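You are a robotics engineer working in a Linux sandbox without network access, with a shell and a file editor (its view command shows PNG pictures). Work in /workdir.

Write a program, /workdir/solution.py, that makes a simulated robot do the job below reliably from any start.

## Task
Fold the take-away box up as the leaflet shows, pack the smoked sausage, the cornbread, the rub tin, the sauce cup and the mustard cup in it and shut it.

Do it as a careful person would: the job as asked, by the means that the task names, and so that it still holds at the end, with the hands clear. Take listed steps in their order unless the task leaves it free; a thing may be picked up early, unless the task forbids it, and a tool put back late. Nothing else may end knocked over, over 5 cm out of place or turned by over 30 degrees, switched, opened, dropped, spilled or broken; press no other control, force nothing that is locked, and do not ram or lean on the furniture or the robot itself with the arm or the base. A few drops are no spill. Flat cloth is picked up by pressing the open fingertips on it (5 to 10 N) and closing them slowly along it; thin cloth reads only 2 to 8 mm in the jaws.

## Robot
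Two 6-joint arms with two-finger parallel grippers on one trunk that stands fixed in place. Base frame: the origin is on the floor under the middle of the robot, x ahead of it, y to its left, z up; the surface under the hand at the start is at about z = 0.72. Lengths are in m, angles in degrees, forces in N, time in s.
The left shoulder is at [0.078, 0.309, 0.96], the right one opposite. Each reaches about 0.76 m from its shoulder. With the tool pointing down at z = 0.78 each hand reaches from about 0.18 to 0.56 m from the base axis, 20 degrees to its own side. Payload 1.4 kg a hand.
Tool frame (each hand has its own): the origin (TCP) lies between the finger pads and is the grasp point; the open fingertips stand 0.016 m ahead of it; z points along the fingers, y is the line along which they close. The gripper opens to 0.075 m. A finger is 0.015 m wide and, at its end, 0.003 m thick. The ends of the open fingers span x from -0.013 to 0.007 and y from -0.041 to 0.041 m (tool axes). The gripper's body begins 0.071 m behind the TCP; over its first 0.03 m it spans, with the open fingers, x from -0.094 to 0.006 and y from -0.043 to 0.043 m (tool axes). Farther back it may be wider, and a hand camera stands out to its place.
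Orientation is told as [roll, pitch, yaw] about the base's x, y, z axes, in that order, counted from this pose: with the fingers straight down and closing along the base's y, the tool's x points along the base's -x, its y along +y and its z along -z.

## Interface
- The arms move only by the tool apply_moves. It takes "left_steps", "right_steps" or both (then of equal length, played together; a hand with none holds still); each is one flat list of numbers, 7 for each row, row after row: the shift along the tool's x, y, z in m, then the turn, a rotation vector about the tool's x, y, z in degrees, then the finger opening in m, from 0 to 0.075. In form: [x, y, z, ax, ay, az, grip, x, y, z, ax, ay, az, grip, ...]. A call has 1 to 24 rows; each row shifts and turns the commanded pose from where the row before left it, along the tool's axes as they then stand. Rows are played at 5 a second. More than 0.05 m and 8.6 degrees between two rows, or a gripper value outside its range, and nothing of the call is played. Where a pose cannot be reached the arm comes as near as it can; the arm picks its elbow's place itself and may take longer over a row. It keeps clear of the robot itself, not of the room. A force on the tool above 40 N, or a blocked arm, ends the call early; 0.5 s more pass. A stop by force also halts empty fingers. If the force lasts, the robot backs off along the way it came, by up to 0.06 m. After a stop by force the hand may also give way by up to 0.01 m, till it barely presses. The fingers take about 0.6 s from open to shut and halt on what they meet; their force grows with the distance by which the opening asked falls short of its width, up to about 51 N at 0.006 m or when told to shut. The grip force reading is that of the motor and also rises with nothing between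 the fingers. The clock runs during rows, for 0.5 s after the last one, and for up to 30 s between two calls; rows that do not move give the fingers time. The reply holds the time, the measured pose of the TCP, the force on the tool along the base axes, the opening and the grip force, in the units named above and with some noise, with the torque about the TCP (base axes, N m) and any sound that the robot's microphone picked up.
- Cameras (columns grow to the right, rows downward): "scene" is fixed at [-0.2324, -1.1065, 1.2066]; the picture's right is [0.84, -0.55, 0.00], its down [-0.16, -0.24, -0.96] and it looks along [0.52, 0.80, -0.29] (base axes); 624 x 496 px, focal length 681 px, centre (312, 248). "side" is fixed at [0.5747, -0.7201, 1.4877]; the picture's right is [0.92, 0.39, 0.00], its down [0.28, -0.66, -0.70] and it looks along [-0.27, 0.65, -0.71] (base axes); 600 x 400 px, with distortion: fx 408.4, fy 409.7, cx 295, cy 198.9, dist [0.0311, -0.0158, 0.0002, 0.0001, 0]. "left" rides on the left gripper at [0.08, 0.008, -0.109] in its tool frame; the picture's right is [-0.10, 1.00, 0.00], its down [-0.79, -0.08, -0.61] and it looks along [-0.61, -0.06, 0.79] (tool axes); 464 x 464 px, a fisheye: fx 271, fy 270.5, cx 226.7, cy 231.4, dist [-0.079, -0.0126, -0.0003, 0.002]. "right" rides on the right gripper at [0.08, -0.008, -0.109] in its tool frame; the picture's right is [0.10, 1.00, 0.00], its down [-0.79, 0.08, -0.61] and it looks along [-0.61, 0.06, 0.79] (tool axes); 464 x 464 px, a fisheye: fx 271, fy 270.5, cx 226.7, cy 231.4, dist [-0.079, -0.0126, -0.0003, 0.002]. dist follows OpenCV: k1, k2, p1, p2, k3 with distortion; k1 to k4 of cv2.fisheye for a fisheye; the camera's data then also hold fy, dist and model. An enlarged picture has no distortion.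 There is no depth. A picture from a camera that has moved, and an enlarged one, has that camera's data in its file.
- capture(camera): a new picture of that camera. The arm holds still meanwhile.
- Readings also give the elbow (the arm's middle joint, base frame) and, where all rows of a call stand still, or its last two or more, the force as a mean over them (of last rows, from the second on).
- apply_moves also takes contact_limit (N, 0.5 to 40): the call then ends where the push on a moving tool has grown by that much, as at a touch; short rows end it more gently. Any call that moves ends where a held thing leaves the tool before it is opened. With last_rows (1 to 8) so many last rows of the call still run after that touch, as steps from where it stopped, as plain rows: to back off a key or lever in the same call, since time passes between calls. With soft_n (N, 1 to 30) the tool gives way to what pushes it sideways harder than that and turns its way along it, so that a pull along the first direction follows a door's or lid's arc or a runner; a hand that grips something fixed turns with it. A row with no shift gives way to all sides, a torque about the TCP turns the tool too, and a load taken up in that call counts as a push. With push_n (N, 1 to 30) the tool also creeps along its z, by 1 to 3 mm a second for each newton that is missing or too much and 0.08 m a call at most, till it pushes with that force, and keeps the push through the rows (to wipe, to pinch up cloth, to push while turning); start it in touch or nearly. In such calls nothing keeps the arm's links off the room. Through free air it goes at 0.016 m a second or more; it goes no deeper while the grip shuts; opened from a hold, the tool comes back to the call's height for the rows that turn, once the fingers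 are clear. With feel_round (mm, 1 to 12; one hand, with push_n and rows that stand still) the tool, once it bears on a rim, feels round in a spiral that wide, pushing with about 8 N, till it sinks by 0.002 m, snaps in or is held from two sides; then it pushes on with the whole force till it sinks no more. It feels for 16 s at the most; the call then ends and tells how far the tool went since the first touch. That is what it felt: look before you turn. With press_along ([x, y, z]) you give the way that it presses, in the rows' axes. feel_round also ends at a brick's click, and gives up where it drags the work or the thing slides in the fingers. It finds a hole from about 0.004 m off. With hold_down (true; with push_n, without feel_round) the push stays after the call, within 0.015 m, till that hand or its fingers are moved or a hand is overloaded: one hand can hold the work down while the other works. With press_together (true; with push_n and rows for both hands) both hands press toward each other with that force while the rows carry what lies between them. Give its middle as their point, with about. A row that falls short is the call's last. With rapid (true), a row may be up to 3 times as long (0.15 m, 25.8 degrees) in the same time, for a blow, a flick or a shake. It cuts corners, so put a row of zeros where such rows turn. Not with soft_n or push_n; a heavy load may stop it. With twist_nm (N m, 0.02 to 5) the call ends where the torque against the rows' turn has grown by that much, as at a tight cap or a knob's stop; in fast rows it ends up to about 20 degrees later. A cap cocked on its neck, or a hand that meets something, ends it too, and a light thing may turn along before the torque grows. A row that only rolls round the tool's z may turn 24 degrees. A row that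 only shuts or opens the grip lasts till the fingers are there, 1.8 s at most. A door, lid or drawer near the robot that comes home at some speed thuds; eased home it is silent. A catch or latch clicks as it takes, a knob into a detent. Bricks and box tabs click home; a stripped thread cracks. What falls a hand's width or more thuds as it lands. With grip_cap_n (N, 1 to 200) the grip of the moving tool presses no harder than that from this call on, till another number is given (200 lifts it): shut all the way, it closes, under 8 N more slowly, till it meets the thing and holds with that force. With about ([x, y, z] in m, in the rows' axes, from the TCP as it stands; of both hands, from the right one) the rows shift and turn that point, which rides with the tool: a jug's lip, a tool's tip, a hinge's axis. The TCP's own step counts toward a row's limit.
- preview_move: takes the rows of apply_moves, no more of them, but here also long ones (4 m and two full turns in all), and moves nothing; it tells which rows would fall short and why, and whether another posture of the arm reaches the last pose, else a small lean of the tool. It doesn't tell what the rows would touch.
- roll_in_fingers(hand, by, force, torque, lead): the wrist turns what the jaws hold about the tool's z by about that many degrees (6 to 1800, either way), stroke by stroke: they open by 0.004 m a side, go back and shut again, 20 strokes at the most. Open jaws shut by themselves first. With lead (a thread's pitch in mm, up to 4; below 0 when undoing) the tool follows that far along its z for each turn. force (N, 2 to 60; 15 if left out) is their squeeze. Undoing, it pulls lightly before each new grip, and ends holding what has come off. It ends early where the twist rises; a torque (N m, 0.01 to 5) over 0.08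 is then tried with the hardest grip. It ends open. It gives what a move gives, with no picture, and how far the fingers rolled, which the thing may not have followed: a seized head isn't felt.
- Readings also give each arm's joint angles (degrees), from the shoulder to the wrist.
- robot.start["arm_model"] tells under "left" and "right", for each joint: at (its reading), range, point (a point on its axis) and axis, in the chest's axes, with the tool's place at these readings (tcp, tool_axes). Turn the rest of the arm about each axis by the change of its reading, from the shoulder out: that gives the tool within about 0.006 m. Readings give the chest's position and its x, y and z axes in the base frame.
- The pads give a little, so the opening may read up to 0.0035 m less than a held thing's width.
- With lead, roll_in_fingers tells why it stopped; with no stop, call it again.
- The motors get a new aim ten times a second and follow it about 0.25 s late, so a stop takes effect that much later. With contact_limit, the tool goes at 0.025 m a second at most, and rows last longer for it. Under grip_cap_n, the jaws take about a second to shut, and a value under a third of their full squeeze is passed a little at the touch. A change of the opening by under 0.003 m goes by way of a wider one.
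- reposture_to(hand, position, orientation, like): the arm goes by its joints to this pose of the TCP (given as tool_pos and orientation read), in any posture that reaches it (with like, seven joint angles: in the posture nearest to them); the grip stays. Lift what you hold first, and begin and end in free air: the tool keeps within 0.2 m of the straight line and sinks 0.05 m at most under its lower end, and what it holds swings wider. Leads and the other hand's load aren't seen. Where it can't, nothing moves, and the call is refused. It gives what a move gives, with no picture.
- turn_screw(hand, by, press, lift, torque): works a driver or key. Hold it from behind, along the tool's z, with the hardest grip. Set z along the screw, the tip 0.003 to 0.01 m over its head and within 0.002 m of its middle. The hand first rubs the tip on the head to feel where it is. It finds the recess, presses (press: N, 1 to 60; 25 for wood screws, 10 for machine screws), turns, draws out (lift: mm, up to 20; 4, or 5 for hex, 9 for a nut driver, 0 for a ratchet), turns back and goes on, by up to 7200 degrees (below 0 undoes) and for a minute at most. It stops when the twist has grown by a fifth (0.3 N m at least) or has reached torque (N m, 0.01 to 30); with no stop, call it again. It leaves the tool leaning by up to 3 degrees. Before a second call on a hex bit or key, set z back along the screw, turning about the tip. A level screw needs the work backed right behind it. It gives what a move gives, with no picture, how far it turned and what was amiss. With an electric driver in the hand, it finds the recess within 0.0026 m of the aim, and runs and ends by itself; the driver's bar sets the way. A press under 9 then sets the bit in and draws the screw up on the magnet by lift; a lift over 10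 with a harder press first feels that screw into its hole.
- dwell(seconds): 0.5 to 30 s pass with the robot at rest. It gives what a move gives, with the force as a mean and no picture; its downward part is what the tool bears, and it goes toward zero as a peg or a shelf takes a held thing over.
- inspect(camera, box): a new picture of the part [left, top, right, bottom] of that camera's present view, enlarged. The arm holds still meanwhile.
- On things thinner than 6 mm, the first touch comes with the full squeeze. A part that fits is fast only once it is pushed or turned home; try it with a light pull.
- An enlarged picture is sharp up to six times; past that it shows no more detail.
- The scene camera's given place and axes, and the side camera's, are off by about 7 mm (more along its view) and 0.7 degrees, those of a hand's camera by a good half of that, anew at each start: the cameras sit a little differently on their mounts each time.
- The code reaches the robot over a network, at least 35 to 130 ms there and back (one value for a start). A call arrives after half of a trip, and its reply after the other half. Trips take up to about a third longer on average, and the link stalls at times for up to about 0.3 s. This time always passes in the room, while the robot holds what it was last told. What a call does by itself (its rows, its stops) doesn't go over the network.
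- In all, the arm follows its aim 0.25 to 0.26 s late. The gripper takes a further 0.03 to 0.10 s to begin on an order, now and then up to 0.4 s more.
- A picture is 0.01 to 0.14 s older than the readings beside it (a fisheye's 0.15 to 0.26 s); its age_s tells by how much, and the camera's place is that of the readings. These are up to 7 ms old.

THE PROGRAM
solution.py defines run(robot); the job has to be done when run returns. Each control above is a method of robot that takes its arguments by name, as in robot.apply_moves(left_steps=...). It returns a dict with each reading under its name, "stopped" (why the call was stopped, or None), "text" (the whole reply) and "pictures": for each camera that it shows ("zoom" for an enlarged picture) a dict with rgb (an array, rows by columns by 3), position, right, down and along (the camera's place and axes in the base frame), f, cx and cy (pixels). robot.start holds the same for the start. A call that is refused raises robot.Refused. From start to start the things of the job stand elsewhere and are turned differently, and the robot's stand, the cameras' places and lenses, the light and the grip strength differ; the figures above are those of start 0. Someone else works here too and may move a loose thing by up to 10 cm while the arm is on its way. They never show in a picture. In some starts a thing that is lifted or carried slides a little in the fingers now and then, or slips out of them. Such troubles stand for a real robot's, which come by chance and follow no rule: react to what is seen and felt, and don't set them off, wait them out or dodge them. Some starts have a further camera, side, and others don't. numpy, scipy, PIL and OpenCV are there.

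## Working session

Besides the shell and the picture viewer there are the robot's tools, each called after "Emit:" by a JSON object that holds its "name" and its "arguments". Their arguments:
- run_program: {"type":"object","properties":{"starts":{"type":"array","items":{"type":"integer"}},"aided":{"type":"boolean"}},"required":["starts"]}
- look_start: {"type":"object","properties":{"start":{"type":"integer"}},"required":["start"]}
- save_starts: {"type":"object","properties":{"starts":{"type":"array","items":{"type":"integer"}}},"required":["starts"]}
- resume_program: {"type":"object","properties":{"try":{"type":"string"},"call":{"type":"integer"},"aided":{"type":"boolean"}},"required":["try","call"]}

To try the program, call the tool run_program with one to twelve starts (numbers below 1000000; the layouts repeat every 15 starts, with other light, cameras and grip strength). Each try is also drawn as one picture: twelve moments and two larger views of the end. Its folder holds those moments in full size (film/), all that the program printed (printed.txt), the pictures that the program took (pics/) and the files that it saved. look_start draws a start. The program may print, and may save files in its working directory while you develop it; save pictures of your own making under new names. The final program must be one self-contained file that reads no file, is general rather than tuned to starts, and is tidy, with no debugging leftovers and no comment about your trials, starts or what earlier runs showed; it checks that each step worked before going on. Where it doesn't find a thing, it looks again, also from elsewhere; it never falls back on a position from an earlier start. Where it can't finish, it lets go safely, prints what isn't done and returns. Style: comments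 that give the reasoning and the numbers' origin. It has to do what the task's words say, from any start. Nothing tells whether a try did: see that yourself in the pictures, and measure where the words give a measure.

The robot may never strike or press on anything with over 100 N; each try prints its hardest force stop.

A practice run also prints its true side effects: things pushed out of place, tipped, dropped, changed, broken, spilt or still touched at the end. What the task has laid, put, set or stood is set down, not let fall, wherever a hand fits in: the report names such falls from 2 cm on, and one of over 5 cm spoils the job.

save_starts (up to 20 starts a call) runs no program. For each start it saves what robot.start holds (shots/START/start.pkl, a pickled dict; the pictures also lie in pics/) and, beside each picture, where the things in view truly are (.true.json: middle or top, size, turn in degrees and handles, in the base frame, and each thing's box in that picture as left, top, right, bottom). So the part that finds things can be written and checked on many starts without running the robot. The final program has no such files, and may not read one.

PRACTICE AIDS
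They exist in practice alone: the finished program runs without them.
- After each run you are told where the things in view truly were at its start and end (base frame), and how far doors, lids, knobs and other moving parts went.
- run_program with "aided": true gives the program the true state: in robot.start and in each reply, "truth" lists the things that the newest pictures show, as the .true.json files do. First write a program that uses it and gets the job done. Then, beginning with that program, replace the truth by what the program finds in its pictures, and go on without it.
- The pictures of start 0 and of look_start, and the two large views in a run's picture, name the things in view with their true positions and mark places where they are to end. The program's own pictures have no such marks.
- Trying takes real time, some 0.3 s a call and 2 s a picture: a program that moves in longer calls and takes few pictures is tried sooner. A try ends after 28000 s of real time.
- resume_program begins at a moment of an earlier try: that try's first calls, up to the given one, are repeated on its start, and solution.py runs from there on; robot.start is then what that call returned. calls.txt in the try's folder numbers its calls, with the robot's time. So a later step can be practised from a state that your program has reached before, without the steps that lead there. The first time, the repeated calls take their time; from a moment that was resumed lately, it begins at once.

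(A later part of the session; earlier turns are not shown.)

```bash
cd /workdir; cat src/job.py
```

```text
# ---------------------------------------------------------------- getting about and looking

ATTITUDES = attitudes()
LEAN = np.degrees(np.arccos(np.clip(-ATTITUDES[:, 2, 2], -1, 1)))
NEAR, FAR = (0.007, 0.004, 0.002), (0.02, 0.012, 0.007, 0.004, 0.002)


class Bench:
    """The two arms, and what is known of the box and the things round it."""

    def __init__(self, robot):
        self.rig = Rig(robot)
        self.sight = Sight(self.rig.arms)
        self.B = np.eye(4)
        self.angles = {name: 0.0 for name in PANELS if name != 'floor'}
        self.fixed, self.bare, self.rough = [], None, False

    def card(self, without=(), **angles):
        return slabs(self.B, {**self.angles, **angles}, without)

    def hinge(self, name, **angles):
        """Frame of a crease: origin on it, x along the parent panel outward, z the parent's inner normal, y along it."""
        parent, point, out, _ = PANELS[name]
        return self.B @ unfold({**self.angles, **angles})[parent] @ pose([*point, CARD / 2], turn(2, np.arctan2(out[1], out[0])))

    def inland(self, p):
        """How far inside the bare table these points lie."""
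        cells = np.clip(np.rint((p[..., :2] - GRID[0, 0, :2]) / CELL).astype(int), 0, np.array(self.bare.shape) - 1)
        return self.bare[cells[..., 0], cells[..., 1]]

    def home(self, arm):
        return ik(pose([0.3, -0.36 * arm.s, 0.95], DOWN), arm.s)[0]

    def travel(self, arm, goal, grip=None, margin=0.015):
        other = self.rig.other(arm)
        way = route(arm, goal, self.card() + self.fixed, balls(other.qd, other.s, other.grip), margin)
        if way is None:
            raise Trouble('no free way for the %s arm' % arm.side)
        for q in way:
            arm.swing(q, grip=grip)
        self.rig.run()

    def bring(self, *plans):
        """Takes the arms to the first poses of their plans; an arm without one makes way if it has to."""
        rig = self.rig
        rig.run()
        things = self.card() + self.fixed
        now = {arm: balls(arm.qd, arm.s, arm.grip) for arm in rig.arms}
        goal, grips = {plan.arm: plan.q[0] for plan in plans}, {plan.arm: plan.grip for plan in plans}
        for arm in rig.arms:
            if arm not in goal and arm_gap(now[arm], plans[0].C).min() < 0.05:
                goal[arm] = self.home(arm)
        for order in ([*goal], [*goal][::-1]):
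            where, ways = dict(now), []
            for arm in order:
                there = balls(goal[arm], arm.s, grips.get(arm, arm.grip))
                ways.append(route(arm, goal[arm], things, where[rig.other(arm)]) if arm_gap(there, where[rig.other(arm)]) > 0.01 else None)
                where[arm] = there
                if ways[-1] is None:
                    break
            else:
                for arm, way in zip(order, ways):
                    for q in way:
                        arm.swing(q, grip=grips.get(arm))
                    rig.run()
                return
        for arm in sorted(rig.arms, key=lambda arm: -arm.aim[2, 3]):
            self.travel(arm, self.home(arm))
        for plan in plans:
            self.travel(plan.arm, plan.q[0], plan.grip)

    def recover(self):
        """After a step that went wrong: both hands let go and rise, and their commands are set anew."""
        rig = self.rig
        for arm in rig.arms:
            arm.rows, arm.qd, arm.push = [], arm.q, np.zeros(3)
            arm.stay(3, grip=min(arm.width + 0.03, OPEN) if arm.width > 0.001 else 0)
            T = arm.T
            rises = [pose(h * UP + d * unit([0.06, -0.3 * arm.s, T[2, 3]] - T[:3, 3])) @ T for h in (max(0.85 - T[2, 3], 0.01), 0.05) for d in (0, 0.03, 0.07)]
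            arm.line(next((U for U in rises if ik(U, arm.s)[1] > 0.03), T), v=0.1)
        try:
            rig.run(grip_cap_n=200)
        except Trouble:
            pass
        for arm in rig.arms:
            rig.sync(arm, [pose(h * UP) @ arm.T for h in (0.005, 0.02, 0.04)] + [fk(self.home(arm), arm.s)])

    def shot(self, arm):
        self.rig.rest()
        picture = self.rig.call('capture', camera=arm.side)['pictures'][arm.side]
        return arm, arm.qs, picture

    def believe(self, x, P):
        self.sight.x, self.sight.P, self.B = x, P, box_pose(x[12:])
        for arm in self.rig.arms:
            off = x[self.sight.joints(arm)]
            arm.qd, arm.off = arm.qd + off - arm.off, off

    def known(self):
        """The panels whose place follows from the floor's: those still flat, and the locked front wall."""
        places = unfold(self.angles)
        return [name for name in PANELS if places[name][2, 2] > 0.9999 and abs(places[name][2, 3]) < 1e-3]

    def use(self, shot, least=18):
        """Refines the state with a picture, if the box shows in it about where it is expected."""
        fits = []
        for reaches in (NEAR, FAR, (0.04, 0.028) + FAR):
            fits.append(self.sight.weigh(*shot, self.angles, self.known(), reaches))
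            if fits[-1][0] >= least and fits[-1][1] > 0.8:
                break
        count, share, x, P = max(fits, key=lambda fit: fit[0] * (1.1 if fit is fits[0] else 1))
        self.looked(shot, count, share, x)
        if count >= least and share > 0.6:
            self.believe(x, P)
            return True
        return False

    def look(self, arm):
        self.sight.loosen(0.002, 0.6)
        shot = self.shot(arm)
        return shot if self.use(shot) else None

    def lookout(self, arm, inward, height=1.05):
        """A pose high over the table, turned that many degrees toward the other arm."""
        R = RZ(inward * arm.s)
        return pose(np.array([0.06, -0.3 * arm.s, height]) + 0.3 * R[:, 0], R @ RY(-12) @ DOWN)

    def survey(self):
        """Finds the cameras' mounts, the blank, the joints' offsets and what else stands on the table."""
        rig, sight = self.rig, self.sight
        shots = [(arm, arm.qs, rig.robot.start['pictures'][arm.side]) for arm in rig.arms]
        rig.sync(rig.left, [self.lookout(rig.left, a, h) for h in (1.05, 1.0) for a in (-28, -10, 10)])
        rig.sync(rig.right, [self.lookout(rig.right, a, h) for h in (1.05, 1.0) for a in (-28, -10, 10)])
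        for rounds in (((-28, 38), (38, -28)), ((0, 12), (-50, 55))):
            for turns in rounds:
                for arm, inward in zip(rig.arms, turns):
                    arm.swing(ik(self.lookout(arm, inward), arm.s)[0])
                shots += [self.shot(arm) for arm in rig.arms]
            for arm in rig.arms:
                mounts = [find_mount(picture, arm.s, arm.width) for by, _, picture in shots if by is arm]
                sight.mounts[arm.s] = max(mounts, key=lambda mount: mount[1])[0]
            guesses = [(shot, np.r_[sight.x[:12], place]) for shot in shots[2:] for place in spot_blank(View(shot[2], sight.camera(*shot[:2])))]
            fits = [sight.weigh(*shot, {}, list(PANELS), FAR, x) + (shot,) for shot, x in guesses]
            count, share, x, P, first = max(fits, key=lambda fit: fit[0] * fit[1] ** 2)
            if count > 70 and share > 0.75:
                break
        else:
            raise Trouble('the blank is not to be seen')
        self.believe(x, P)
        left = [shot for shot in shots[::-1] if shot is not first]
        for least in (70, 25):
            left = [shot for shot in left if not self.use(shot, least)]
        self.views = [View(picture, sight.camera(arm, qs)) for arm, qs, picture in shots]
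        self.fixed, self.bare = map_table(self.views)


# ---------------------------------------------------------------- folding

REACH = {'side': 0.053, 'inner': 0.0507, 'wing': 0.045, 'flap': 0.046}
NOTHING = (np.inf,)
PIN = 12


def bearing(T):
    """The way for a tilted hand to press on the table: partly along its fingers, which spares the soft wrist."""
    return unit(0.0 * T[..., :3, 2] - 0.62 * UP)


class Folder(Bench):
    def holds(self, arm, spots, card, widths=(OPEN,)):
        """Ways to pin the flat card with the fingertips."""
        R = (self.B[:3, :3] @ RZ(np.arange(0, 360, 15))[:, None] @ RY([0, 15, -15, 30, -30, 45, -45]) @ DOWN).reshape(-1, 3, 3)
        p = apply(self.B, [[[*spot, h] for h in (0.085, CARD)] for spot in spots])
        T = tip_at(p[:, None], R[None, :, None]).reshape(-1, 2, 4, 4)
        cost = np.tile(0.5 * (1 - R[:, 2, 2] ** 2), len(spots)) + np.repeat(short(self.inland(p[:, 1]), 0.04, 0.055), len(R))
        return [plan for width in widths for plan in
                options(arm, T, width, cost + 3 * (OPEN - width), [[], card], self.fixed, 700, self.B, [0 * UP, -PIN * UP])]

    def with_hold(self, plans, spots, card, widths=(OPEN,)):
        """The best of these plans for one arm together with a way for the other to pin the box, on one of the spots."""
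        if not plans:
            return NOTHING
        other = self.rig.other(plans[0].arm)
        if self.rough:
            # A hand pins well up to 0.5 m from its arm's column.
            return (alone(plans)[0] + short(0.58 - norm(apply(self.B, np.c_[spots, np.zeros(len(spots))]) - [0.06, -0.3 * other.s, TABLE]).min(), 0, 0.08),)
        return pair(plans, self.holds(other, spots, card, widths))

    def press(self, plan):
        self.look(plan.arm)
        T = self.B @ plan.T[1]
        plan.arm.line(pose(0.01 * UP) @ T).line(T, v=0.04).stay(2, push=-3 * UP, at=TIP).stay(3, push=-PIN * UP)

    def check_pinned(self, arm):
        if apply(arm.T, TIP)[2] > TABLE + 0.012 or arm.force[2] < 0.4 * -arm.push[2]:
            raise Trouble('the %s hand does not pin the card' % arm.side)

    def lift(self, plan):
        plan.arm.stay(2, push=np.zeros(3)).line(self.B @ plan.T[0])
        self.rig.run()

    def plan_pinch(self, name, roll=36):
        H, r = self.hinge(name), REACH[name.rstrip('+-')]
        # The inner fingertip's place and the jaws' opening: over the panel, down, rolled, and at the end of the fold.
        inside, widths = r + 0.007 - OPEN, np.array([OPEN, OPEN, 0.05, 0.015])
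        ways, costs = [], []
        for along in (0, -0.03, 0.03):
            bare = short(self.inland(apply(H, [inside + OPEN, along, 0])), 0.002, 0.012)
            spots = apply(H, [[inside, along, 0.07], [inside, along, 0], [inside, along, 0], [inside if name == 'inner' else -r, along, 0]])
            for lean in (0, -12, 12, -24, 24, -36, 36):
                for side in (1, -1):
                    R = H[:3, :3] @ RY([0, 0, -roll, -roll]) @ RX(lean) @ RZ(90 * side) @ DOWN
                    ways.append(tip_at(spots, R, TIP + np.outer(widths, [0, side / 2, 0])))
                    costs.append((lean / 30) ** 2 + abs(along) * 5 + bare)
        ways = np.array(ways)
        pushes = bearing(ways) * np.array([0, 15, 15, 16])[:, None]
        card = self.card([name, 'top', 'front'], **{side: min(self.angles[side], 88) for side in ('side+', 'side-')})
        return alone([p for arm in self.rig.arms for p in options(arm, ways, widths, np.array(costs), [card] * 4, self.fixed, 8, self.B, pushes)])

    def pinch_up(self, name, plan, roll=36):
        """Lifts a flat panel with one hand: one fingertip pins the card inside the crease, the other squeezes
        the panel's cut edge and takes it along as the hand rolls."""
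        arm, side = plan.arm, 1 - 2 * (plan.index % 2)
        H, T, inner = self.hinge(name), self.B @ plan.T[1], TIP + [0, side * OPEN / 2, 0]
        arm.line(pose(0.02 * UP) @ T)
        self.rig.settle(arm)
        arm.line(tip_at(apply(T, inner), rv(rad(2.3) * H[:3, 1]) @ T[:3, :3], inner), v=0.04)
        reach = REACH[name.rstrip('+-')]
        at = TIP + [0, side * (reach + 0.005) / 2, 0]
        arm.stay(3, push=-7 * UP, at=TIP + 0.3 * (at - TIP))
        self.rig.run(grip_cap_n=13)
        arm.stay(1, grip=reach + 0.005)
        self.rig.run()
        self.note('closed', arm)
        # From here on the aim is where the hand has got to, so that only the planned push bears on the card.
        spot, R = apply(arm.T, at), arm.T[:3, :3]
        arm.line(tip_at(spot, R, at), n=3, push=-14 * UP, at=TIP + 0.5 * (at - TIP))
        self.rig.run()
        arm.stay(1, grip=reach - 0.008)
        self.rig.run()
        self.note('shut', arm)
        for a in np.r_[1.5, 3, 4.5, 6, np.linspace(6, roll, 9)[1:]]:
            T = tip_at(spot, rv(-rad(a) * H[:3, 1]) @ R, at)
            arm.line(T, n=1, push=14 * bearing(T), at=TIP + min(0.5 + a / 12, 1) * (at - TIP))
        self.rig.run()
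        self.note('rolled', arm)
        held = arm.squeeze > 3
        if held:
            self.rig.call('dwell', seconds=3)
        arm.grip = OPEN
        arm.stay(2, push=np.zeros(3)).shift(0.015 * UP + 0.008 * H[:3, 0])
        self.rig.run(grip_cap_n=200)
        arm.line(self.B @ plan.T[0])
        self.measure(arm, name)

    def crimp(self, name, plan, end, roll=36):
        """Folds a panel whose edge is off the table farther, with one hand: the inner fingertip pins the card, the outer
        finger carries the edge up as the hand rolls, and once the edge can slide on it the jaws close over the panel."""
        arm, side, r, first = plan.arm, 1 - 2 * (plan.index % 2), REACH[name.rstrip('+-')], self.angles[name]
        H = self.hinge(name)
        level = inv(H) @ self.B @ plan.T[1]
        along = apply(level, TIP)[1]
        placed = min(OPEN - 0.007 - r * np.cos(rad(first)), r + 0.004)
        d = placed - 0.005
        inner = lambda w: TIP + [0, side * w / 2, 0]
        height = lambda rho: CARD / 2 + 0.003 * np.sin(rad(max(rho, 0)))

        def width(bend, rho):
            """The opening at which the outer finger bears on the panel: with its face on the edge, later its tip on the face."""
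            a, z, rho = rad(bend - rho), height(rho), rad(rho)
            if a < np.pi / 2:
                return r * np.cos(a) + CARD / 2 * np.sin(a) + d * np.cos(rho) - z * np.sin(rho)
            return (CARD / 2 + d * np.sin(a + rho) + z * np.cos(a + rho)) / np.sin(a)

        def at(w, rho, h=0.0, d=d):
            return H @ tip_at(np.array([-d, along, height(rho) + h]), RY(-rho) @ level[:3, :3], inner(w))

        rhos = np.r_[-1, 1, np.linspace(4, roll, 8)]
        bends = rhos + np.degrees(np.arcsin(np.minimum(np.sin(rad(first)) + (d * np.sin(rad(rhos)) - 0.002) / r, np.sin(rad(max(first, 65))))))
        widths = [width(*pair) for pair in zip(bends, rhos)]
        arm.line(at(OPEN, -1, max(r * np.sin(rad(first)), 0.012) + 0.008, placed), grip=OPEN).line(at(OPEN, -1, 0.012, placed))
        if first < 30:
            self.rig.settle(arm)
        arm.line(at(OPEN, -1, 0, placed), v=0.05, push=-2 * UP, at=inner(OPEN))
        # The jaws close on the edge before the pin presses, for its friction would hold them open.
        arm.grip = widths[0] - 0.002
        arm.line(at(arm.grip, -1, 0, placed), n=3).line(at(widths[0], -1), n=3, push=-15 * UP - 2 * H[:3, 0], at=inner(widths[0]))
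        self.rig.run(grip_cap_n=12)
        self.note('pinned d%.0f w%.0f' % (d * 1e3, widths[0] * 1e3), arm)
        arm.grip = widths[-1] - 0.008
        for w, rho in zip(widths[1:], rhos[1:]):
            arm.line(at(w, rho), n=1, at=inner(w), push=15 * bearing(at(w, rho)) - H[:3, 0])
        self.rig.run()
        self.note('rolled to %.0f w%.0f' % (bends[-1], widths[-1] * 1e3), arm)
        if bends[-1] > roll + 54:
            # As far as the edge stays clear of the inner finger and the outer tip keeps a lever of 15 mm.
            A = rad(np.arange(roll + 90, end + 1))
            clear = d + (r * np.sin(A) - height(roll)) * np.tan(rad(roll)) + r * np.cos(A) > 0.001
            top = np.degrees(A[clear & (d * np.sin(rad(roll)) / np.sin(A - rad(roll)) > 0.012)].max(initial=A[0]))
            last = width(top, roll)
            for w in np.linspace(arm.grip, last, max(2, int((arm.grip - last) / 0.004) + 1))[1:]:
                arm.line(at(w, roll), n=1, grip=w, at=inner(w), push=16 * bearing(at(w, roll)))
            self.rig.run(grip_cap_n=25)
            self.note('closed to %.0f w%.0f' % (top, last * 1e3), arm)
            if top > end - 15:
                self.rig.call('dwell', seconds=5)
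                self.note('held', arm)
        arm.line(at(OPEN, roll, 0.002), n=3, grip=OPEN, push=0 * UP).line(at(OPEN, roll / 2, 0.03)).line(at(OPEN, 0, 0.07))
        self.rig.run(grip_cap_n=200)
        self.measure(arm, name)

    def sweep(self, H, R, reach, angles, along=0.0, overlap=0.013, thick=0.004):
        """Tool poses (one row of them for each orientation R) at which the shut fingertips have pushed a panel of
        that reach round its crease H to these angles: the finger's flank leads the edge, later its tip the face."""
        local = H[:3, :3].T @ R
        upward = np.arctan2(-local[:, 2, 2], -local[:, 0, 2])[:, None]
        a = rad(angles)
        b = np.maximum(a, upward)
        ray = lambda a: np.stack([np.cos(a), 0 * a, np.sin(a)], -1)
        out = ray(b - np.pi / 2)
        stand_off = CARD / 2 + np.abs(out @ local[..., :2]) @ [0.0065, thick]
        p = reach * ray(a) - overlap * ray(b) + stand_off[..., None] * out + [0, along, 0]
        T = tip_at(apply(H, p), R[:, None])
        T[..., 2, 3] += np.maximum(0, TABLE + 0.003 + np.abs(T[..., 2, :2]) @ [0.0065, 0.003] - apply(T, TIP)[..., 2])
        return T

    def approach(self, arm, T):
        """Comes down to a pose near the table, setting the joints right while the tips are still free."""
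        arm.line(pose(0.015 * UP) @ T)
        self.rig.settle(arm)
        arm.line(T, v=0.04)

    def plan_drag(self, goal):
        """A standing wall is a handle; a flat blank is slid with two fingertips."""
        D, ways, plans = goal @ inv(self.B), [], []
        for name in ('side+', 'side-'):
            if self.angles[name] > 60:
                H = self.hinge(name) @ pose([0, 0, 0], RY(-self.angles[name]))
                R = (H[:3, :3] @ RZ([0, 15, -15, 30, -30, 45, -45])[:, None] @ RY(-90) @ RZ([90, -90])).reshape(-1, 3, 3)
                ways.append((tip_at(apply(H, [0.028, 0, 0]), R), 0.04, [name], 0 * UP))
        if not ways:
            R = (RZ(np.arange(0, 360, 15))[:, None] @ RY([0, 15, -15, 30, -30]) @ DOWN).reshape(-1, 3, 3)
            spots = [p for p in apply(self.B, [(x, y, CARD) for x in (0, 0.05, -0.05) for y in (0, 0.08, 0.2)]) if self.inland(np.array([p, apply(D, p)])).min() > 0.045]
            ways = [(tip_at(p, R), OPEN, list(PANELS), -PIN * UP) for p in spots]
        for T, width, held, push in ways:
            T = np.stack([pose(0.07 * UP) @ T, T, D @ T, pose(0.07 * UP) @ D @ T], 1)
            plans += [p for arm in self.rig.arms for p in options(arm, T, width, 1 - T[:, 0, 2, 2] ** 2, [[], self.card(held), [], []],
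                                                                   self.fixed, 8, self.B, [0 * UP, push, push, 0 * UP])]
        return alone(plans)

    def drag(self, goal, plan):
        """Takes the box to the pose goal on the table."""
        arm = plan.arm
        self.bring(plan)
        if plan.grip == OPEN:
            self.press(plan)
            self.rig.run()
            before, end = arm.T, goal @ plan.T[1]
            # The card slides on the wood at about 0.45 of the push.
            arm.stay(2, push=PIN * (0.45 * unit(end[:3, 3] - before[:3, 3]) - UP)).line(end, v=0.06, w=12).stay(3, push=-PIN * UP)
            self.rig.run()
        else:
            self.look(arm)
            arm.line(self.B @ plan.T[1], v=0.1)
            self.rig.settle(arm)
            before = arm.T
            arm.stay(1, grip=0.0).line(pose(0.002 * UP) @ goal @ plan.T[1], v=0.08, w=15)
            self.rig.settle(arm)
        self.note('slid', arm)
        B = arm.T @ inv(before) @ self.B
        self.believe(np.r_[self.sight.x[:12], B[:2, 3], np.arctan2(B[1, 0], B[0, 0])], self.sight.P)
        arm.stay(2, grip=plan.grip, push=0 * UP).shift(0.07 * UP)
        self.sight.loosen(0.01, 3)
        self.look(arm)

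    def ear_grip(self, name, lean, flip):
        """The ear's crease, and the tool's pose on the ear in that frame."""
        side = PANELS[name][0]
        H = self.hinge(name, **{side: np.clip(self.angles[side] + 2, 70, 87)})
        up = np.sign(H[2, 1])
        return H, tip_at(np.array([0.036, 0.006 * up, 0]), RZ(lean) @ RX(90 * up) @ RZ(flip))

    def plan_ear(self, name):
        """The wrist hasn't the travel for every twist, so an ear that stands back may be straightened first."""
        leans, flips = np.tile([0, 12, -12, 24, -24], 2), np.repeat([0, 180], 5)
        H, G = self.ear_grip(name, leans, flips)
        first, card = self.angles[name], [self.card([name])] * 7
        spots = [(0, -np.sign(PANELS[name][2][1]) * d) for d in (0.03, 0.12, 0.17)]
        first = max(first, 10) if self.rough else first
        twists = {arm: [] for arm in self.rig.arms}
        # How far the jaws are ahead of the ear as they close, where the twist ends, and what that choice costs.
        for lead, end, toll in ((20, 143, 0), (35, 143, 0.5), (35, 126, 1), (20, 75, 1.5))[:3 + (first < 0)]:
            T = H @ pose([0, 0, 0], RY(-np.linspace(first + lead, end, 6))) @ G[:, None]
            T = np.concatenate([pose(0.05 * UP) @ T[:, :1], T], 1)
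            for arm in self.rig.arms:
                for twist in options(arm, T, np.r_[0.04, 0.04, [0.003] * 5], toll + (leans / 40) ** 2, card, self.fixed, frame=self.B):
                    twist.choice = leans[twist.index], flips[twist.index], lead, end
                    twists[arm].append(twist)
        return min((self.with_hold(plans, spots, card[0]) for plans in twists.values()), key=lambda b: b[0])

    def fold_ear(self, name, twist, hold):
        """Grips an ear from above and twists it round its crease; a push would tip the side wall in instead."""
        arm, (*choice, lead, end) = twist.arm, twist.choice
        self.bring(hold, twist)
        self.press(hold)
        self.measure(arm, name)
        (H, G), first = self.ear_grip(name, *choice), self.angles[name]
        at = lambda a: H @ pose([0, 0, 0], RY(-a)) @ G
        arm.line(tip_at(apply(at(first + 5), TIP), at(first + lead)[:3, :3]), v=0.1)
        self.rig.settle(arm)
        self.note('ready', arm, hold.arm)
        arm.line(at(first + lead), n=3, grip=0.0).stay(1)
        for a in np.linspace(first + lead, end, int((end - first) / 8))[1:]:
            arm.line(at(a), n=1)
        self.rig.run()
        self.note('twisted', arm)
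        if end > 120:
            self.rig.call('dwell', seconds=4)
        kept = 0.58 * end if end > 120 else 0.25 * end
        for a in np.linspace(end, kept, 9)[1:]:
            arm.line(at(a), n=1)
        arm.stay(1, grip=0.025).shift(0.05 * UP)
        self.rig.run()
        self.lift(hold)
        self.angles[name] = kept
        self.measure(arm, name)

    def curl(self, R, slant):
        """The stroke that rolls the front wall over: for each orientation R the tool's poses, and the openings, pushes and
        angles. Till near the end the hand slants back by so many degrees, which leaves room for the other one."""
        chain = ('front', 'top', 'inner')
        first = [self.angles[n] for n in chain]
        # Angles of the three creases; the tip's distance from the inner crease (mm); the push (N) and its slope below level.
        knots = np.array([[*first, 38, 2.5, -10], [*np.maximum(first, [25, 14, 30]), 38, 4, -5], [55, 17, 40, 38, 3.2, 12], [85, 17, 40, 38, 3, 35],
                          [46, 3, 18, 38, 0, 0], [42, 3, 16, 19, 0, 0], [70, 12, 26, 19, 3.5, 15], [90, 20, 30, 19, 6, 45], [90, 52, 30, 19, 7.5, 78],
                          [90, 85, 34, 19, 8.5, 108], [90, 85, 58, 19, 10, 130], [90, 85, 80, 21, 10, 145]])
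        states = np.array([np.interp(np.arange(0, len(knots) - 0.9, 1 / 3), np.arange(len(knots)), k) for k in knots.T]).T
        ahead, T, widths, forces = self.B[:3, 1], [], [], []
        for i, (*bends, r, force, slope) in enumerate(states):
            back = rv(rad(slant) * np.interp(sum(bends), [200, 250], [1, 0]) * self.B[:3, 0])
            lead = self.sweep(self.hinge('inner', **dict(zip(chain, bends))), back @ R, REACH['inner'], [bends[2]],
                              overlap=REACH['inner'] - r / 1000, thick=0.0015)[:, 0]
            tip, across = apply(inv(self.B), apply(lead[0], TIP)), back @ ahead
            widths.append(max(tip[1] + 0.0985, 0) / (across @ ahead) * np.interp(i, [17, 21], [0, 1]))
            T.append(pose(-across * (widths[-1] / 2 + 0.0015)) @ lead)
            forces.append(force * (ahead * np.cos(rad(slope)) - UP * np.sin(rad(slope))))
        return np.stack(T, 1), np.array(widths), forces, states

    def plan_front(self):
        leans = np.array([0, 12, -12, 24, -24, 36, -36])
        R = np.concatenate([self.B[:3, :3] @ RY(leans) @ RZ(flip) @ DOWN for flip in (0, 180)])
        card, best = [self.card(('front', 'top', 'inner'))] * 14, NOTHING
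        for arm in self.rig.arms:
            strokes = []
            for slant in (14, 28):
                T, widths, forces, _ = self.curl(R, slant)
                ready = pose(-0.008 * self.B[:3, 1]) @ T[:, :1]
                ways = np.concatenate([pose(0.07 * UP) @ ready, ready, T[:, ::3]], 1)
                for stroke in options(arm, ways, np.r_[0, 0, widths[::3]], np.tile((leans / 40) ** 2, 2) + slant / 60, card, self.fixed,
                                      40, self.B, [0 * UP] * 2 + forces[::3]):
                    stroke.choice = self.B[:3, :3].T @ R[stroke.index], slant
                    strokes.append(stroke)
            spots = [(x, y) for x in (0, 0.03, -0.03) for y in (0.035, 0.06)]
            best = min(best, self.with_hold(strokes, spots, card[0], (OPEN, 0.03)), key=lambda b: b[0])
        return best

    def roll_front(self, stroke, hold):
        """One stroke of one fingertip curls the front wall up and the inner wall over; the other finger then backs the
        front wall while the jaws squeeze the inner wall home."""
        arm = stroke.arm
        self.bring(hold, stroke)
        self.press(hold)
        self.measure(arm, 'inner')
        (T,), widths, forces, states = self.curl((self.B[:3, :3] @ stroke.choice[0])[None], stroke.choice[1])
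        ahead = self.B[:3, 1]
        ready = pose(-0.008 * ahead) @ T[0]
        self.approach(arm, ready)
        self.rig.run()
        self.note('ready', arm, hold.arm)
        arm.line(T[0], n=2, push=2.5 * ahead)
        for i in range(1, len(T)):
            arm.line(T[i], n=1, grip=widths[i], push=forces[i])
            if i % 3 == 0:
                self.rig.run(); self.note('%s %s' % (states[i].round(), (self.B[:3, :3].T @ arm.push).round(1)), arm)
                if i in (27,33): snap(self, (0, -.07, .04), .09)
        tips = apply(inv(self.B), apply(T[-1], TIP))
        arm.line(tip_at(apply(self.B, [tips[0], -0.0855, 0.028]), T[-1][:3, :3]), n=3, grip=0.012, push=-4 * UP)
        self.rig.run(); self.note('closing', arm)
        arm.stay(1, grip=0.0).stay(2)
        self.rig.run(grip_cap_n=20); self.note('squeezed', arm); snap(self, (0, -.07, .04), .09)
        arm.stay(3, push=-20 * UP)
        self.rig.run(); self.note('down', arm)
        self.rig.call('dwell', seconds=4); self.note('held', arm)
        arm.stay(2, push=np.zeros(3), grip=0.035).shift(0.07 * UP)
        self.rig.run(grip_cap_n=200)
        self.lift(hold)
        self.measure(arm, 'inner')
```

```bash
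cd /workdir; cat src/plan.py src/main.py src/dev.py
```

```text
# ---------------------------------------------------------------- choosing postures

# The arm as balls: link (see frames), centre, radius, and which finger the ball rides on.
BALLS = np.array(
    [[4, x, f * y, z, r, f] for x, y, z, r in ((0, .002, .011, .005), (-.002, .003, .001, .007), (0, .005, -.01, .007), (-.014, .005, -.011, .007),
                                              (0, .006, -.023, .008), (-.025, .006, -.023, .008),
                                              (-.003, .01, -.04, .011), (-.045, .01, -.04, .011), (-.007, .013, -.055, .014),
                                              (-.045, .013, -.057, .014), (-.082, .013, -.056, .014)) for f in (1, -1)]
    + [[4, x, y, -.081, .018, 0] for x in (-.08, -.044, -.008) for y in (-.043, 0, .043)]
    + [[4, .088, 0, -.115, .018, 0], [4, .055, 0, -.11, .009, 0], [4, .025, 0, -.11, .01, 0],
       [3, 0, 0, .045, .032, 0], [3, 0, 0, 0, .03, 0], [2, -.035, 0, .068, .03, 0], [2, -.068, 0, .068, .034, 0], [2, 0, 0, 0, .046, 0],
       [1, 0, 0, .19, .031, 0], [1, 0, 0, .13, .034, 0], [1, -.012, 0, .07, .042, 0], [1, 0, 0, 0, .052, 0]])
RADII = BALLS[:, 4]
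FINGERTIPS = 4
TABLE = 0.72
TRUNK = (pose([0, 0, 0.835]), np.array([0.162, 0.45, 0.035]))


def balls(q, s, width):
    F = np.stack(frames(q, s), -3)[..., BALLS[:, 0].astype(int), :, :]
    return apply(F, BALLS[:, 1:4] + np.multiply.outer(np.multiply.outer(width, BALLS[:, 5]), [0, 0.5, 0]))


def clearance(X, cuboids):
    """Each point's distance from the nearest of the cuboids."""
    best = np.full(X.shape[:-1], 1.0)
    for T, half in cuboids:
        d = np.abs((X - T[:3, 3]) @ T[:3, :3]) - half
        best = np.minimum(best, norm(np.maximum(d, 0)) + np.minimum(d.max(-1), 0))
    return best


def gaps(C, cuboids):
    return clearance(C, cuboids) - RADII


def body_gap(C):
    column = norm(np.stack([C[..., 0] - 0.06, np.abs(C[..., 1]) - 0.3, np.maximum(C[..., 2] - 0.99, 0)], -1)) - 0.07 - RADII
    return np.minimum(gaps(C, [TRUNK]), column)[..., :-4].min(-1)


def arm_gap(C, D):
    C, D = np.float32(C), np.float32(D)
    d2 = (C * C).sum(-1)[..., :, None] + (D * D).sum(-1)[..., None, :] - 2 * C @ np.swapaxes(D, -1, -2)
    return (np.sqrt(np.maximum(d2, 0)) - np.float32(RADII[:, None] + RADII)).min((-1, -2))


def short(gap, least, ample):
    """Cost of a clearance: nothing when ample, 1 at the least that will do, steeply more below."""
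    u = np.maximum((ample - gap) / (ample - least), 0)
    return u * u + 20 * np.maximum(u - 1, 0)


def attitudes(leans=(0, 12, 24, 36, 48), step=15):
    """Tool orientations: every spin about the fingers, leaning by these angles from straight down toward every side."""
    tilts = [rv(rad(lean) * np.array([np.cos(a), np.sin(a), 0])) for lean in leans
             for a in np.linspace(0, 2 * np.pi, min(16, 1 + int(lean * 0.6)), endpoint=False)]
    return (np.array(tilts)[:, None] @ RZ(np.arange(0, 360, step)) @ DOWN).reshape(-1, 3, 3)


def tip_at(p, R, at=TIP):
    return pose(p - mul(R, at), R)


class Plan:
    """One arm's way through some poses T (box frame), with the arm's balls C at each, and its cost."""

    def __init__(self, arm, T, q, C, cost, index, grip):
        self.arm, self.T, self.q, self.C, self.cost, self.index, self.grip = arm, T, q, C, cost, index, grip


def options(arm, T, width, cost=0.0, card=(), fixed=(), keep=40, frame=np.eye(4), pushes=None):
    """The best of the candidate ways T (way, step, 4, 4) for this arm. card holds the box's slabs at each step; the
    fingertips may touch those, and the table. fixed are things to keep well clear of."""
    q, room = ik(T, arm.s)
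    room = room.min(1)
    index = np.flatnonzero((room > rad(2.5)) & (np.abs(np.diff(q, axis=1)).max((1, 2), initial=0) < 1.2))
    q = q[index]
    C = balls(q, arm.s, width)
    cost = np.broadcast_to(cost, len(T))[index] + short(room[index], rad(3), rad(14)) + short(body_gap(C).min(1), 0.018, 0.04)
    cost += short((C[..., 2] - RADII - TABLE)[..., FINGERTIPS:].min((1, 2)), 0.003, 0.01)
    cost += short(gaps(C, fixed).min((1, 2)), 0.008, 0.03)
    if len(card):
        near = np.min([gaps(C[:, i], cuboids) for i, cuboids in enumerate(card)], 0)
        cost += short(near[:, FINGERTIPS:FINGERTIPS + 4].min(1), -0.003, 0.004) + short(near[:, FINGERTIPS + 4:FINGERTIPS + 12].min(1), 0.002, 0.012)
        cost += short(near[:, FINGERTIPS + 12:].min(1), 0.008, 0.025)
    plans = [Plan(arm, inv(frame) @ T[index[i]], q[i], C[i], cost[i], index[i], np.ravel(width)[0]) for i in np.argsort(cost)[:keep]]
    for plan in plans if pushes is not None else ():
        # Under a push the commanded arm lies beyond the real one. The robot keeps that one clear of itself too, and
        # calls the arm blocked when a joint is 10 degrees short of its command, or the tool 0.11 m.
        forces = np.broadcast_to(pushes, T.shape[:2] + (3,))[plan.index]
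        bends = np.array([arm.bend(q, force, TIP) for q, force in zip(plan.q, forces)])
        driven = balls(plan.q + bends, arm.s, width)
        plan.C = np.r_[plan.C, driven]
        plan.cost += short(body_gap(driven).min(), 0.012, 0.03) + short(10 - np.degrees(np.abs(bends).max()), 0.7, 2.5)
        plan.cost += short(0.11 - norm(driven[:, 0] - plan.C[:len(driven), 0]).max(), 0.005, 0.025)
    return plans


def effort(plan):
    """A slight cost for getting there, so that an arm doesn't swing round for nothing."""
    return 0.12 * np.abs(plan.q[0] - plan.arm.qd).max()


def alone(plans):
    return min(((plan.cost + effort(plan), plan) for plan in plans), key=lambda best: best[0], default=(np.inf,))


def pair(first, second):
    """The cost, and the plan of the first list and the one of the second, whose arm stands still, that go best together."""
    best = (np.inf,)
    if first and second:
        D = np.array([b.C[-3::2] for b in second])
        costs = np.array([b.cost + effort(b) for b in second])
        for a in sorted(first, key=lambda plan: plan.cost):
            hope = np.flatnonzero(a.cost + effort(a) + costs < best[0])
            # The last pose is mostly the nearest, so it sorts out most pairs at little cost.
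            for C, keep in ((a.C[-1:], 10), (a.C, 1)):
                total = a.cost + effort(a) + costs[hope] + short(arm_gap(C[:, None, None], D[hope]).min((0, 2)), 0.02, 0.05)
                hope = hope[np.argsort(total)[:keep]]
            if len(hope) and total.min() < best[0]:
                best = (total.min(), a, second[hope[0]])
    return best


def route(arm, goal, cuboids, others, margin=0.015):
    """Joint angles to swing through to the goal, clear of the cuboids, the table and the other arm's balls; else None."""
    start = arm.qd

    def slack(q):
        C = balls(q, arm.s, arm.grip)
        return np.minimum.reduce([gaps(C, cuboids).min(-1) - margin, (C[..., 2] - RADII).min(-1) - TABLE - 0.02,
                                  body_gap(C) - 0.025, arm_gap(C, others) - 0.025])

    need = min(0, slack(np.array([start, goal])).min() - 0.002)
    t = np.linspace(0, 1, 22)[:, None]
    if slack(start + t * (goal - start)).min() >= need:
        return [goal]
    rng = np.random.default_rng(0)
    for spread in (0.15, 0.3, 0.55):
        via = start + rng.uniform(0.1, 0.9, (150, 1)) * (goal - start) + rng.normal(size=(150, 6)) * spread * [1, 0.7, 0.7, 1, 1, 1.5]
        via = np.clip(via, LIMITS[0] + 0.1, LIMITS[1] - 0.1)
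        via = via[(slack(via) > 0) & (ik(fk(via, arm.s), arm.s)[1] > 0.05) & (np.abs(via[:, 4] - np.pi / 2) < 1.2)]
        for v in sorted(via, key=lambda v: norm(v - start) + norm(v - goal))[:50]:
            if slack(np.r_[start + t * (v - start), v + t * (goal - v)]).min() >= need:
                return [v, goal]


# ---------------------------------------------------------------- the job, step by step

EARS = ('front ear+', 'front ear-', 'back ear+', 'back ear-')
# The leaflet's steps. Within one the order is free. For each part: the angles it is to leave, and the least that will do.
STEPS = [{'side+': ({'side+': 93}, 90), 'side-': ({'side-': 93}, 90)},
         {ear: ({ear: 82}, 62) for ear in EARS},
         {'edge': ({'inner': 11}, 8)},
         {'front': ({'front': 90, 'top': 90, 'inner': 90}, 255)},
         {'flap': ({'flap': 95}, 90)},
         {'wing+': ({'wing+': 88}, 84), 'wing-': ({'wing-': 88}, 84)},
         {'raise': ({'back': 11, 'lid': 11}, 14)},
         {'swing': ({'back': 42, 'lid': 25}, 55)}]
FOLD_TO = {'side': 165, 'wing': 160, 'flap': 162}
GOOD = 3.0


class Job(Packer):
    def plan(self, part):
        if part in EARS:
            return self.plan_ear(part)
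        special = {'edge': lambda: self.plan_pinch('inner'), 'front': self.plan_front, 'raise': self.plan_raise,
                   'swing': lambda: self.plan_swing((75, 45), True)}
        return special.get(part, lambda: self.plan_pinch(part))()

    def reached(self, part):
        goal, least = next(step[part] for step in STEPS if part in step)
        return sum(self.angles[name] for name in (('front', 'top', 'inner') if part == 'edge' else goal)) >= least

    def slides(self, shifts, turns):
        """Those poses near the present one to which the box can be slid straight, clear of all else and well on the table."""
        places = unfold(self.angles)
        rim = apply(np.array([places[name] for name in MARK_PANEL[~MARK_CREASE]]), MARK_MIDDLE[~MARK_CREASE])
        at = lambda t: pose(self.B[:3, 3] + t * np.c_[shifts, np.zeros(len(shifts))], RZ(t * turns) @ self.B[:3, :3])
        room = [clearance(apply(at(t)[:, None], rim), self.fixed).min(1) for t in (0, 0.33, 0.67, 1)]
        # The floor has to bear the pins, and the blank's middle, which lies toward the lid, must not come near the edge.
        borne = self.inland(apply(at(1)[:, None], [[0, -0.05, 0], [0, 0.12, 0]])).min(1) > 0.055
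        return borne & (np.min(room[1:3], 0) > np.minimum(room[0], 0) - 0.004) & (room[3] > np.minimum(room[0], 0.004)), at(1)

    def place_for(self, parts, later):
        """The pose of the box from which one of these parts can be done well, and as many as may be of the others and the
        later ones, each given with the angles that it will start from."""
        B, angles, rng = self.B, self.angles, np.random.default_rng(0)

        def cost(goal, part, state, rough=True):
            self.B, self.angles, self.rough = goal, state, rough
            try:
                return self.plan(part)[0]
            finally:
                self.B, self.angles, self.rough = B, angles, False

        tried, centres = [], np.zeros((1, 3))
        for spread, count in (([0.09, 0.1, 20], 110), ([0.025, 0.03, 8], 50), ([0.012, 0.015, 4], 25)):
            moves = centres[rng.integers(len(centres), size=2000)] + rng.normal(size=(2000, 3)) * spread
            free, goals = self.slides(moves[:, :2], moves[:, 2])
            for move, goal in list(zip(moves[free], goals[free]))[:count]:
                costs = np.sort([min(cost(goal, part, angles), 60) for part in parts])
                score = 2 * costs[0] + np.minimum(costs[1:], 2 * GOOD).sum() / 2 + 3 * norm(move[:2]) + abs(move[2]) / 80
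                for part, state in later:
                    score += min(cost(goal, part, state) if score < min(tried, default=[np.inf])[0] + 3 else np.inf, 2 * GOOD) / 3
                tried.append((score, *move))
            centres = np.array(sorted(tried)[:4] or [(0, 0, 0, 0)])[:, 1:]
        best = NOTHING
        for _, *move in sorted(tried)[:8]:
            goal = self.slides(np.array([move[:2]]), np.array(move[2:]))[1][0]
            drag = self.plan_drag(goal)
            if drag[0] < 30:
                best = min(best, (min(cost(goal, part, angles, False) for part in parts) + drag[0] / 3, goal, drag[1]), key=lambda b: b[0])
            if best[0] < GOOD:
                break
        return best

    def choose(self, parts, later):
        """The part that goes best and its plans, after moving the box if none goes well where it lies."""
        for moves_left in (2, 1, 0):
            best, part = min(((self.plan(part), part) for part in parts), key=lambda b: b[0][0])
            log('PLAN', part, '%.1f' % best[0], [p.arm.side[0] for p in best[1:]])
            if best[0] < GOOD or not moves_left:
                break
            better = self.place_for(parts, later)
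            log('PLACE %.1f' % better[0], *([better[1][:2, 3].round(3), np.degrees(np.arctan2(better[1][1, 0], better[1][0, 0])).round()] if better[1:] else []))
            if not better[0] < best[0] - 1.5:
                break
            self.drag(*better[1:])
        if best[0] > 30:
            raise Trouble('no way is found to fold the ' + part)
        return part, best[1:]

    def crease(self, name, plan):
        """Pinches a panel up, and folds it on pass by pass."""
        self.bring(plan)
        self.look(plan.arm)
        for _ in range(7):
            if self.angles[name] < 11:
                self.pinch_up(name, plan)
            else:
                self.crimp(name, plan, FOLD_TO[name.rstrip('+-')])
            if self.reached(name):
                return

    def do(self, part, plans):
        if part in EARS:
            self.fold_ear(part, *plans)
        elif part == 'edge':
            self.bring(*plans)
            self.look(plans[0].arm)
            self.pinch_up('inner', *plans)
        elif part == 'front':
            self.roll_front(*plans)
        elif part == 'raise':
            self.raise_lid(*plans)
        elif part == 'swing':
            self.swing_lid((75, 45), *plans)
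        else:
            self.crease(part, *plans)

    def ahead(self, i):
        """The next few parts after step i, each with the angles that it will start from."""
        state, later = dict(self.angles), []
        for k, step in enumerate(STEPS[i:]):
            later += [(part, dict(state)) for part in step if k]
            for goal, _ in step.values():
                state.update(goal)
        return later[:4]

    def fold_up(self, i):
        step = STEPS[i]
        for _ in range(2 * len(step) + 2):
            parts = [part for part in step if not self.reached(part)]
            if not parts:
                return
            try:
                self.do(*self.choose(parts, self.ahead(i)))
            except Trouble as trouble:
                log('TROUBLE', trouble)
                if 'no way is found' in str(trouble):
                    raise
                self.recover()
                self.sight.loosen(0.01, 3)
                for arm in self.rig.arms:
                    self.measure(arm, 'floor')
        if not all(map(self.reached, step)):
            raise Trouble('not folded far enough: ' + ', '.join(part for part in step if not self.reached(part)))


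import pickle, traceback, time
np.set_printoptions(precision=4, suppress=True, linewidth=200)
_LOG = open('log.txt', 'w')
def log(*a):
    print(*a, file=_LOG); _LOG.flush()
TN = {'front wall':'front','wall top':'top','inner wall':'inner','back wall':'back','lid':'lid','lid flap':'flap'}
for _w,_t in (('right','+'),('left','-')):
    TN.update({_w+' side':'side'+_t,_w+' front ear':'front ear'+_t,_w+' back ear':'back ear'+_t,_w+' lid wing':'wing'+_t})
class Spy:
    def __init__(s, robot):
        s.r=robot; s.start=robot.start; s.Refused=robot.Refused; s.n=0; s.truth={}; s.fresh={}; s.heard=[]; s.take(robot.start)
    def take(s, r):
        s.last=r
        if 'truth' in r:
            s.fresh={t['name'].replace('take-away box ','').replace('take-away ',''):t for t in r['truth']}; s.truth.update(s.fresh)
        s.heard+=[l for l in r.get('text','').split('\n') if any(w in l for w in ('sound','click','heard','thud','microphone'))]
    def __getattr__(s, name):
        def f(**a):
            r=getattr(s.r,name)(**a); s.n+=1; s.take(r); return r
        return f
def true_B(job):
    b=job.rig.robot.truth['box']; return pose([*b['centre'][:2],.72],RZ(b['yaw']))
def true_angles(job):
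    return {TN[n]:t['now'] for n,t in job.rig.robot.truth.items() if n in TN}

def note(job, tag='', *arms):
    sp=job.rig.robot; B=job.B; o=[]; mm=lambda v:','.join('%.0f'%(x*1e3) for x in v)
    for a in arms:
        T=inv(B)@a.T; c=apply(T,TIP); h=T[:3,1]*a.width/2
        o.append('%s %s e %s F %s w%.0f g%.0f'%(a.side[0],mm(c) if a.width<.012 else mm(c-h)+'/'+mm(c+h),mm(c-apply(inv(B)@a.aim,TIP)),mm(B[:3,:3].T@a.force/1e3),a.width*1e3,a.squeeze))
    ang={TN[n]:t['now'] for n,t in sp.fresh.items() if n in TN}; seen=job.__dict__.setdefault('_seen',{})
    ch={n:v for n,v in ang.items() if abs(v-seen.get(n,0))>.9}; seen.update(ch); tail=''
    if 'box' in sp.fresh:
        b=sp.truth['box']; d=inv(job.__dict__.get('_B',true_B(job)))@true_B(job); y=np.degrees(logm(d[:3,:3])[2])
        if norm(d[:2,3])>.0015 or abs(y)>1.1: tail='| dB %s %.0f'%(mm(d[:2,3]),y); job._B=true_B(job)
        job.__dict__.setdefault('_B',true_B(job))
        if b['tilt']>0 or b['centre'][2]>.7225: tail+=' z%.0f t%.0f'%((b['centre'][2]-.721)*1e3,b['tilt'])
    log('%d t%.0f'%(sp.n,job.rig.t),tag,*o,'|',' '.join('%s=%.0f'%(n.replace(' ear','E'),v) for n,v in ch.items()),tail,*sp.heard); sp.heard=[]
Bench.note=note
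_LOOKS=open('looks.pkl','wb')
def looked(job,shot,count,share,x):
    arm,qs,pic=shot; sp=job.rig.robot; S=job.sight; tip=lambda x:inv(box_pose(x[12:]))@fk(qs+x[S.joints(arm)],arm.s)
    d=offset(tip(S.x),tip(x))
    if count<20 or share<.62 or norm(d[:3])>.006: log('  look',arm.side[0],count,'%.2f'%share,(d[:3]*1e3).round(),np.degrees(d[3:]).round(1))
    pickle.dump(dict(n=sp.n,side=arm.side,qs=qs,pic=pic,x0=S.x,P0=S.P,x=x,mounts=S.mounts,angles=dict(job.angles),true=true_angles(job),fresh=[TN[n] for n in sp.fresh if n in TN],name=job.__dict__.get('_name'),count=count,share=share,truth=sp.truth),_LOOKS); _LOOKS.flush(); job._name=None
Bench.looked=looked
_use=Bench.use
def use(job,shot,least=18):
    ok=_use(job,shot,least); sp=job.rig.robot
    if 'box' in sp.fresh and job.bare is not None:
        if ok: job._G=inv(true_B(job))@job.B
        elif '_G' in job.__dict__:
            B=true_B(job)@job._G
            if norm(B[:2,3]-job.B[:2,3])>.003: log('  cheat',((B-job.B)[:2,3]*1e3).round()); job.believe(np.r_[job.sight.x[:12],B[:2,3],np.arctan2(B[1,0],B[0,0])],job.sight.P)
    return ok
Bench.use=use
def measure(job,arm,name):
    job.sight.loosen(.002,.6); shot=job.shot(arm); job._name=name
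    job.angles.update({n:(v if abs(v)>1.5 else 0) for n,v in true_angles(job).items()}); job.use(shot); job.note('measure '+name)
Bench.measure=measure
def snap(job, p=(0,0,0.03), half=0.13, cam='scene'):
    job.rig.run()
    c=job.rig.robot.start['pictures'][cam]; d=apply(job.B,p)-c['position']; z=d@c['along']
    u,v=c['cx']+c['f']*(d@c['right'])/z,c['cy']+c['f']*(d@c['down'])/z; h=c['f']*half/z
    H,W=c['rgb'].shape[:2]; hw=h*W/H; u=np.clip(u,hw,W-hw); v=np.clip(v,h,H-h)
    return job.rig.call('inspect',camera=cam,box=[int(u-hw),int(v-h),int(u+hw),int(v+h)])
def setup(robot):
    job=Job(Spy(robot)); job.survey(); job.note('survey %s %s'%(job.sight.x[12:].round(3),np.degrees(job.sight.x[:12]).round(1))); return job,job.rig,*job.rig.arms
def mark(job, name):
    job.rig.run(); sp=job.rig.robot
    d={k:v for k,v in job.__dict__.items() if k not in('rig','sight','views')}; d['S']=(job.sight.x,job.sight.P,job.sight.mounts)
    arms=[a.__dict__ for a in job.rig.arms]
    def plain(o):
        if isinstance(o,dict): return {k:plain(v) for k,v in o.items()}
        if isinstance(o,Arm): return '@'+o.side
        return o
    try: pickle.dump((sp.n,plain(d),arms,sp.start,sp.truth),open('mark_%s.pkl'%name,'wb')); log('MARK',name,sp.n)
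    except Exception as e: log('mark failed',e)
def restore(robot):
    n,d,arms,start,truth=pickle.load(open(RESUME,'rb'))
    sp=Spy(robot); sp.start=start; sp.n=n; sp.truth={**truth,**sp.truth}; job=Job(sp)
    by={'@'+a.side:a for a in job.rig.arms}
    job.__dict__.update({k:by.get(v,v) if isinstance(v,str) else v for k,v in d.items()})
    job.sight.x,job.sight.P,job.sight.mounts=job.S
    for a,v in zip(job.rig.arms,arms): a.__dict__.update(v)
    return job,job.rig,*job.rig.arms
def begin(robot): return restore(robot) if robot.start['t']>1 else setup(robot)
def run(robot):
    try: main(robot)
    except Exception: log(traceback.format_exc()[-700:])
```

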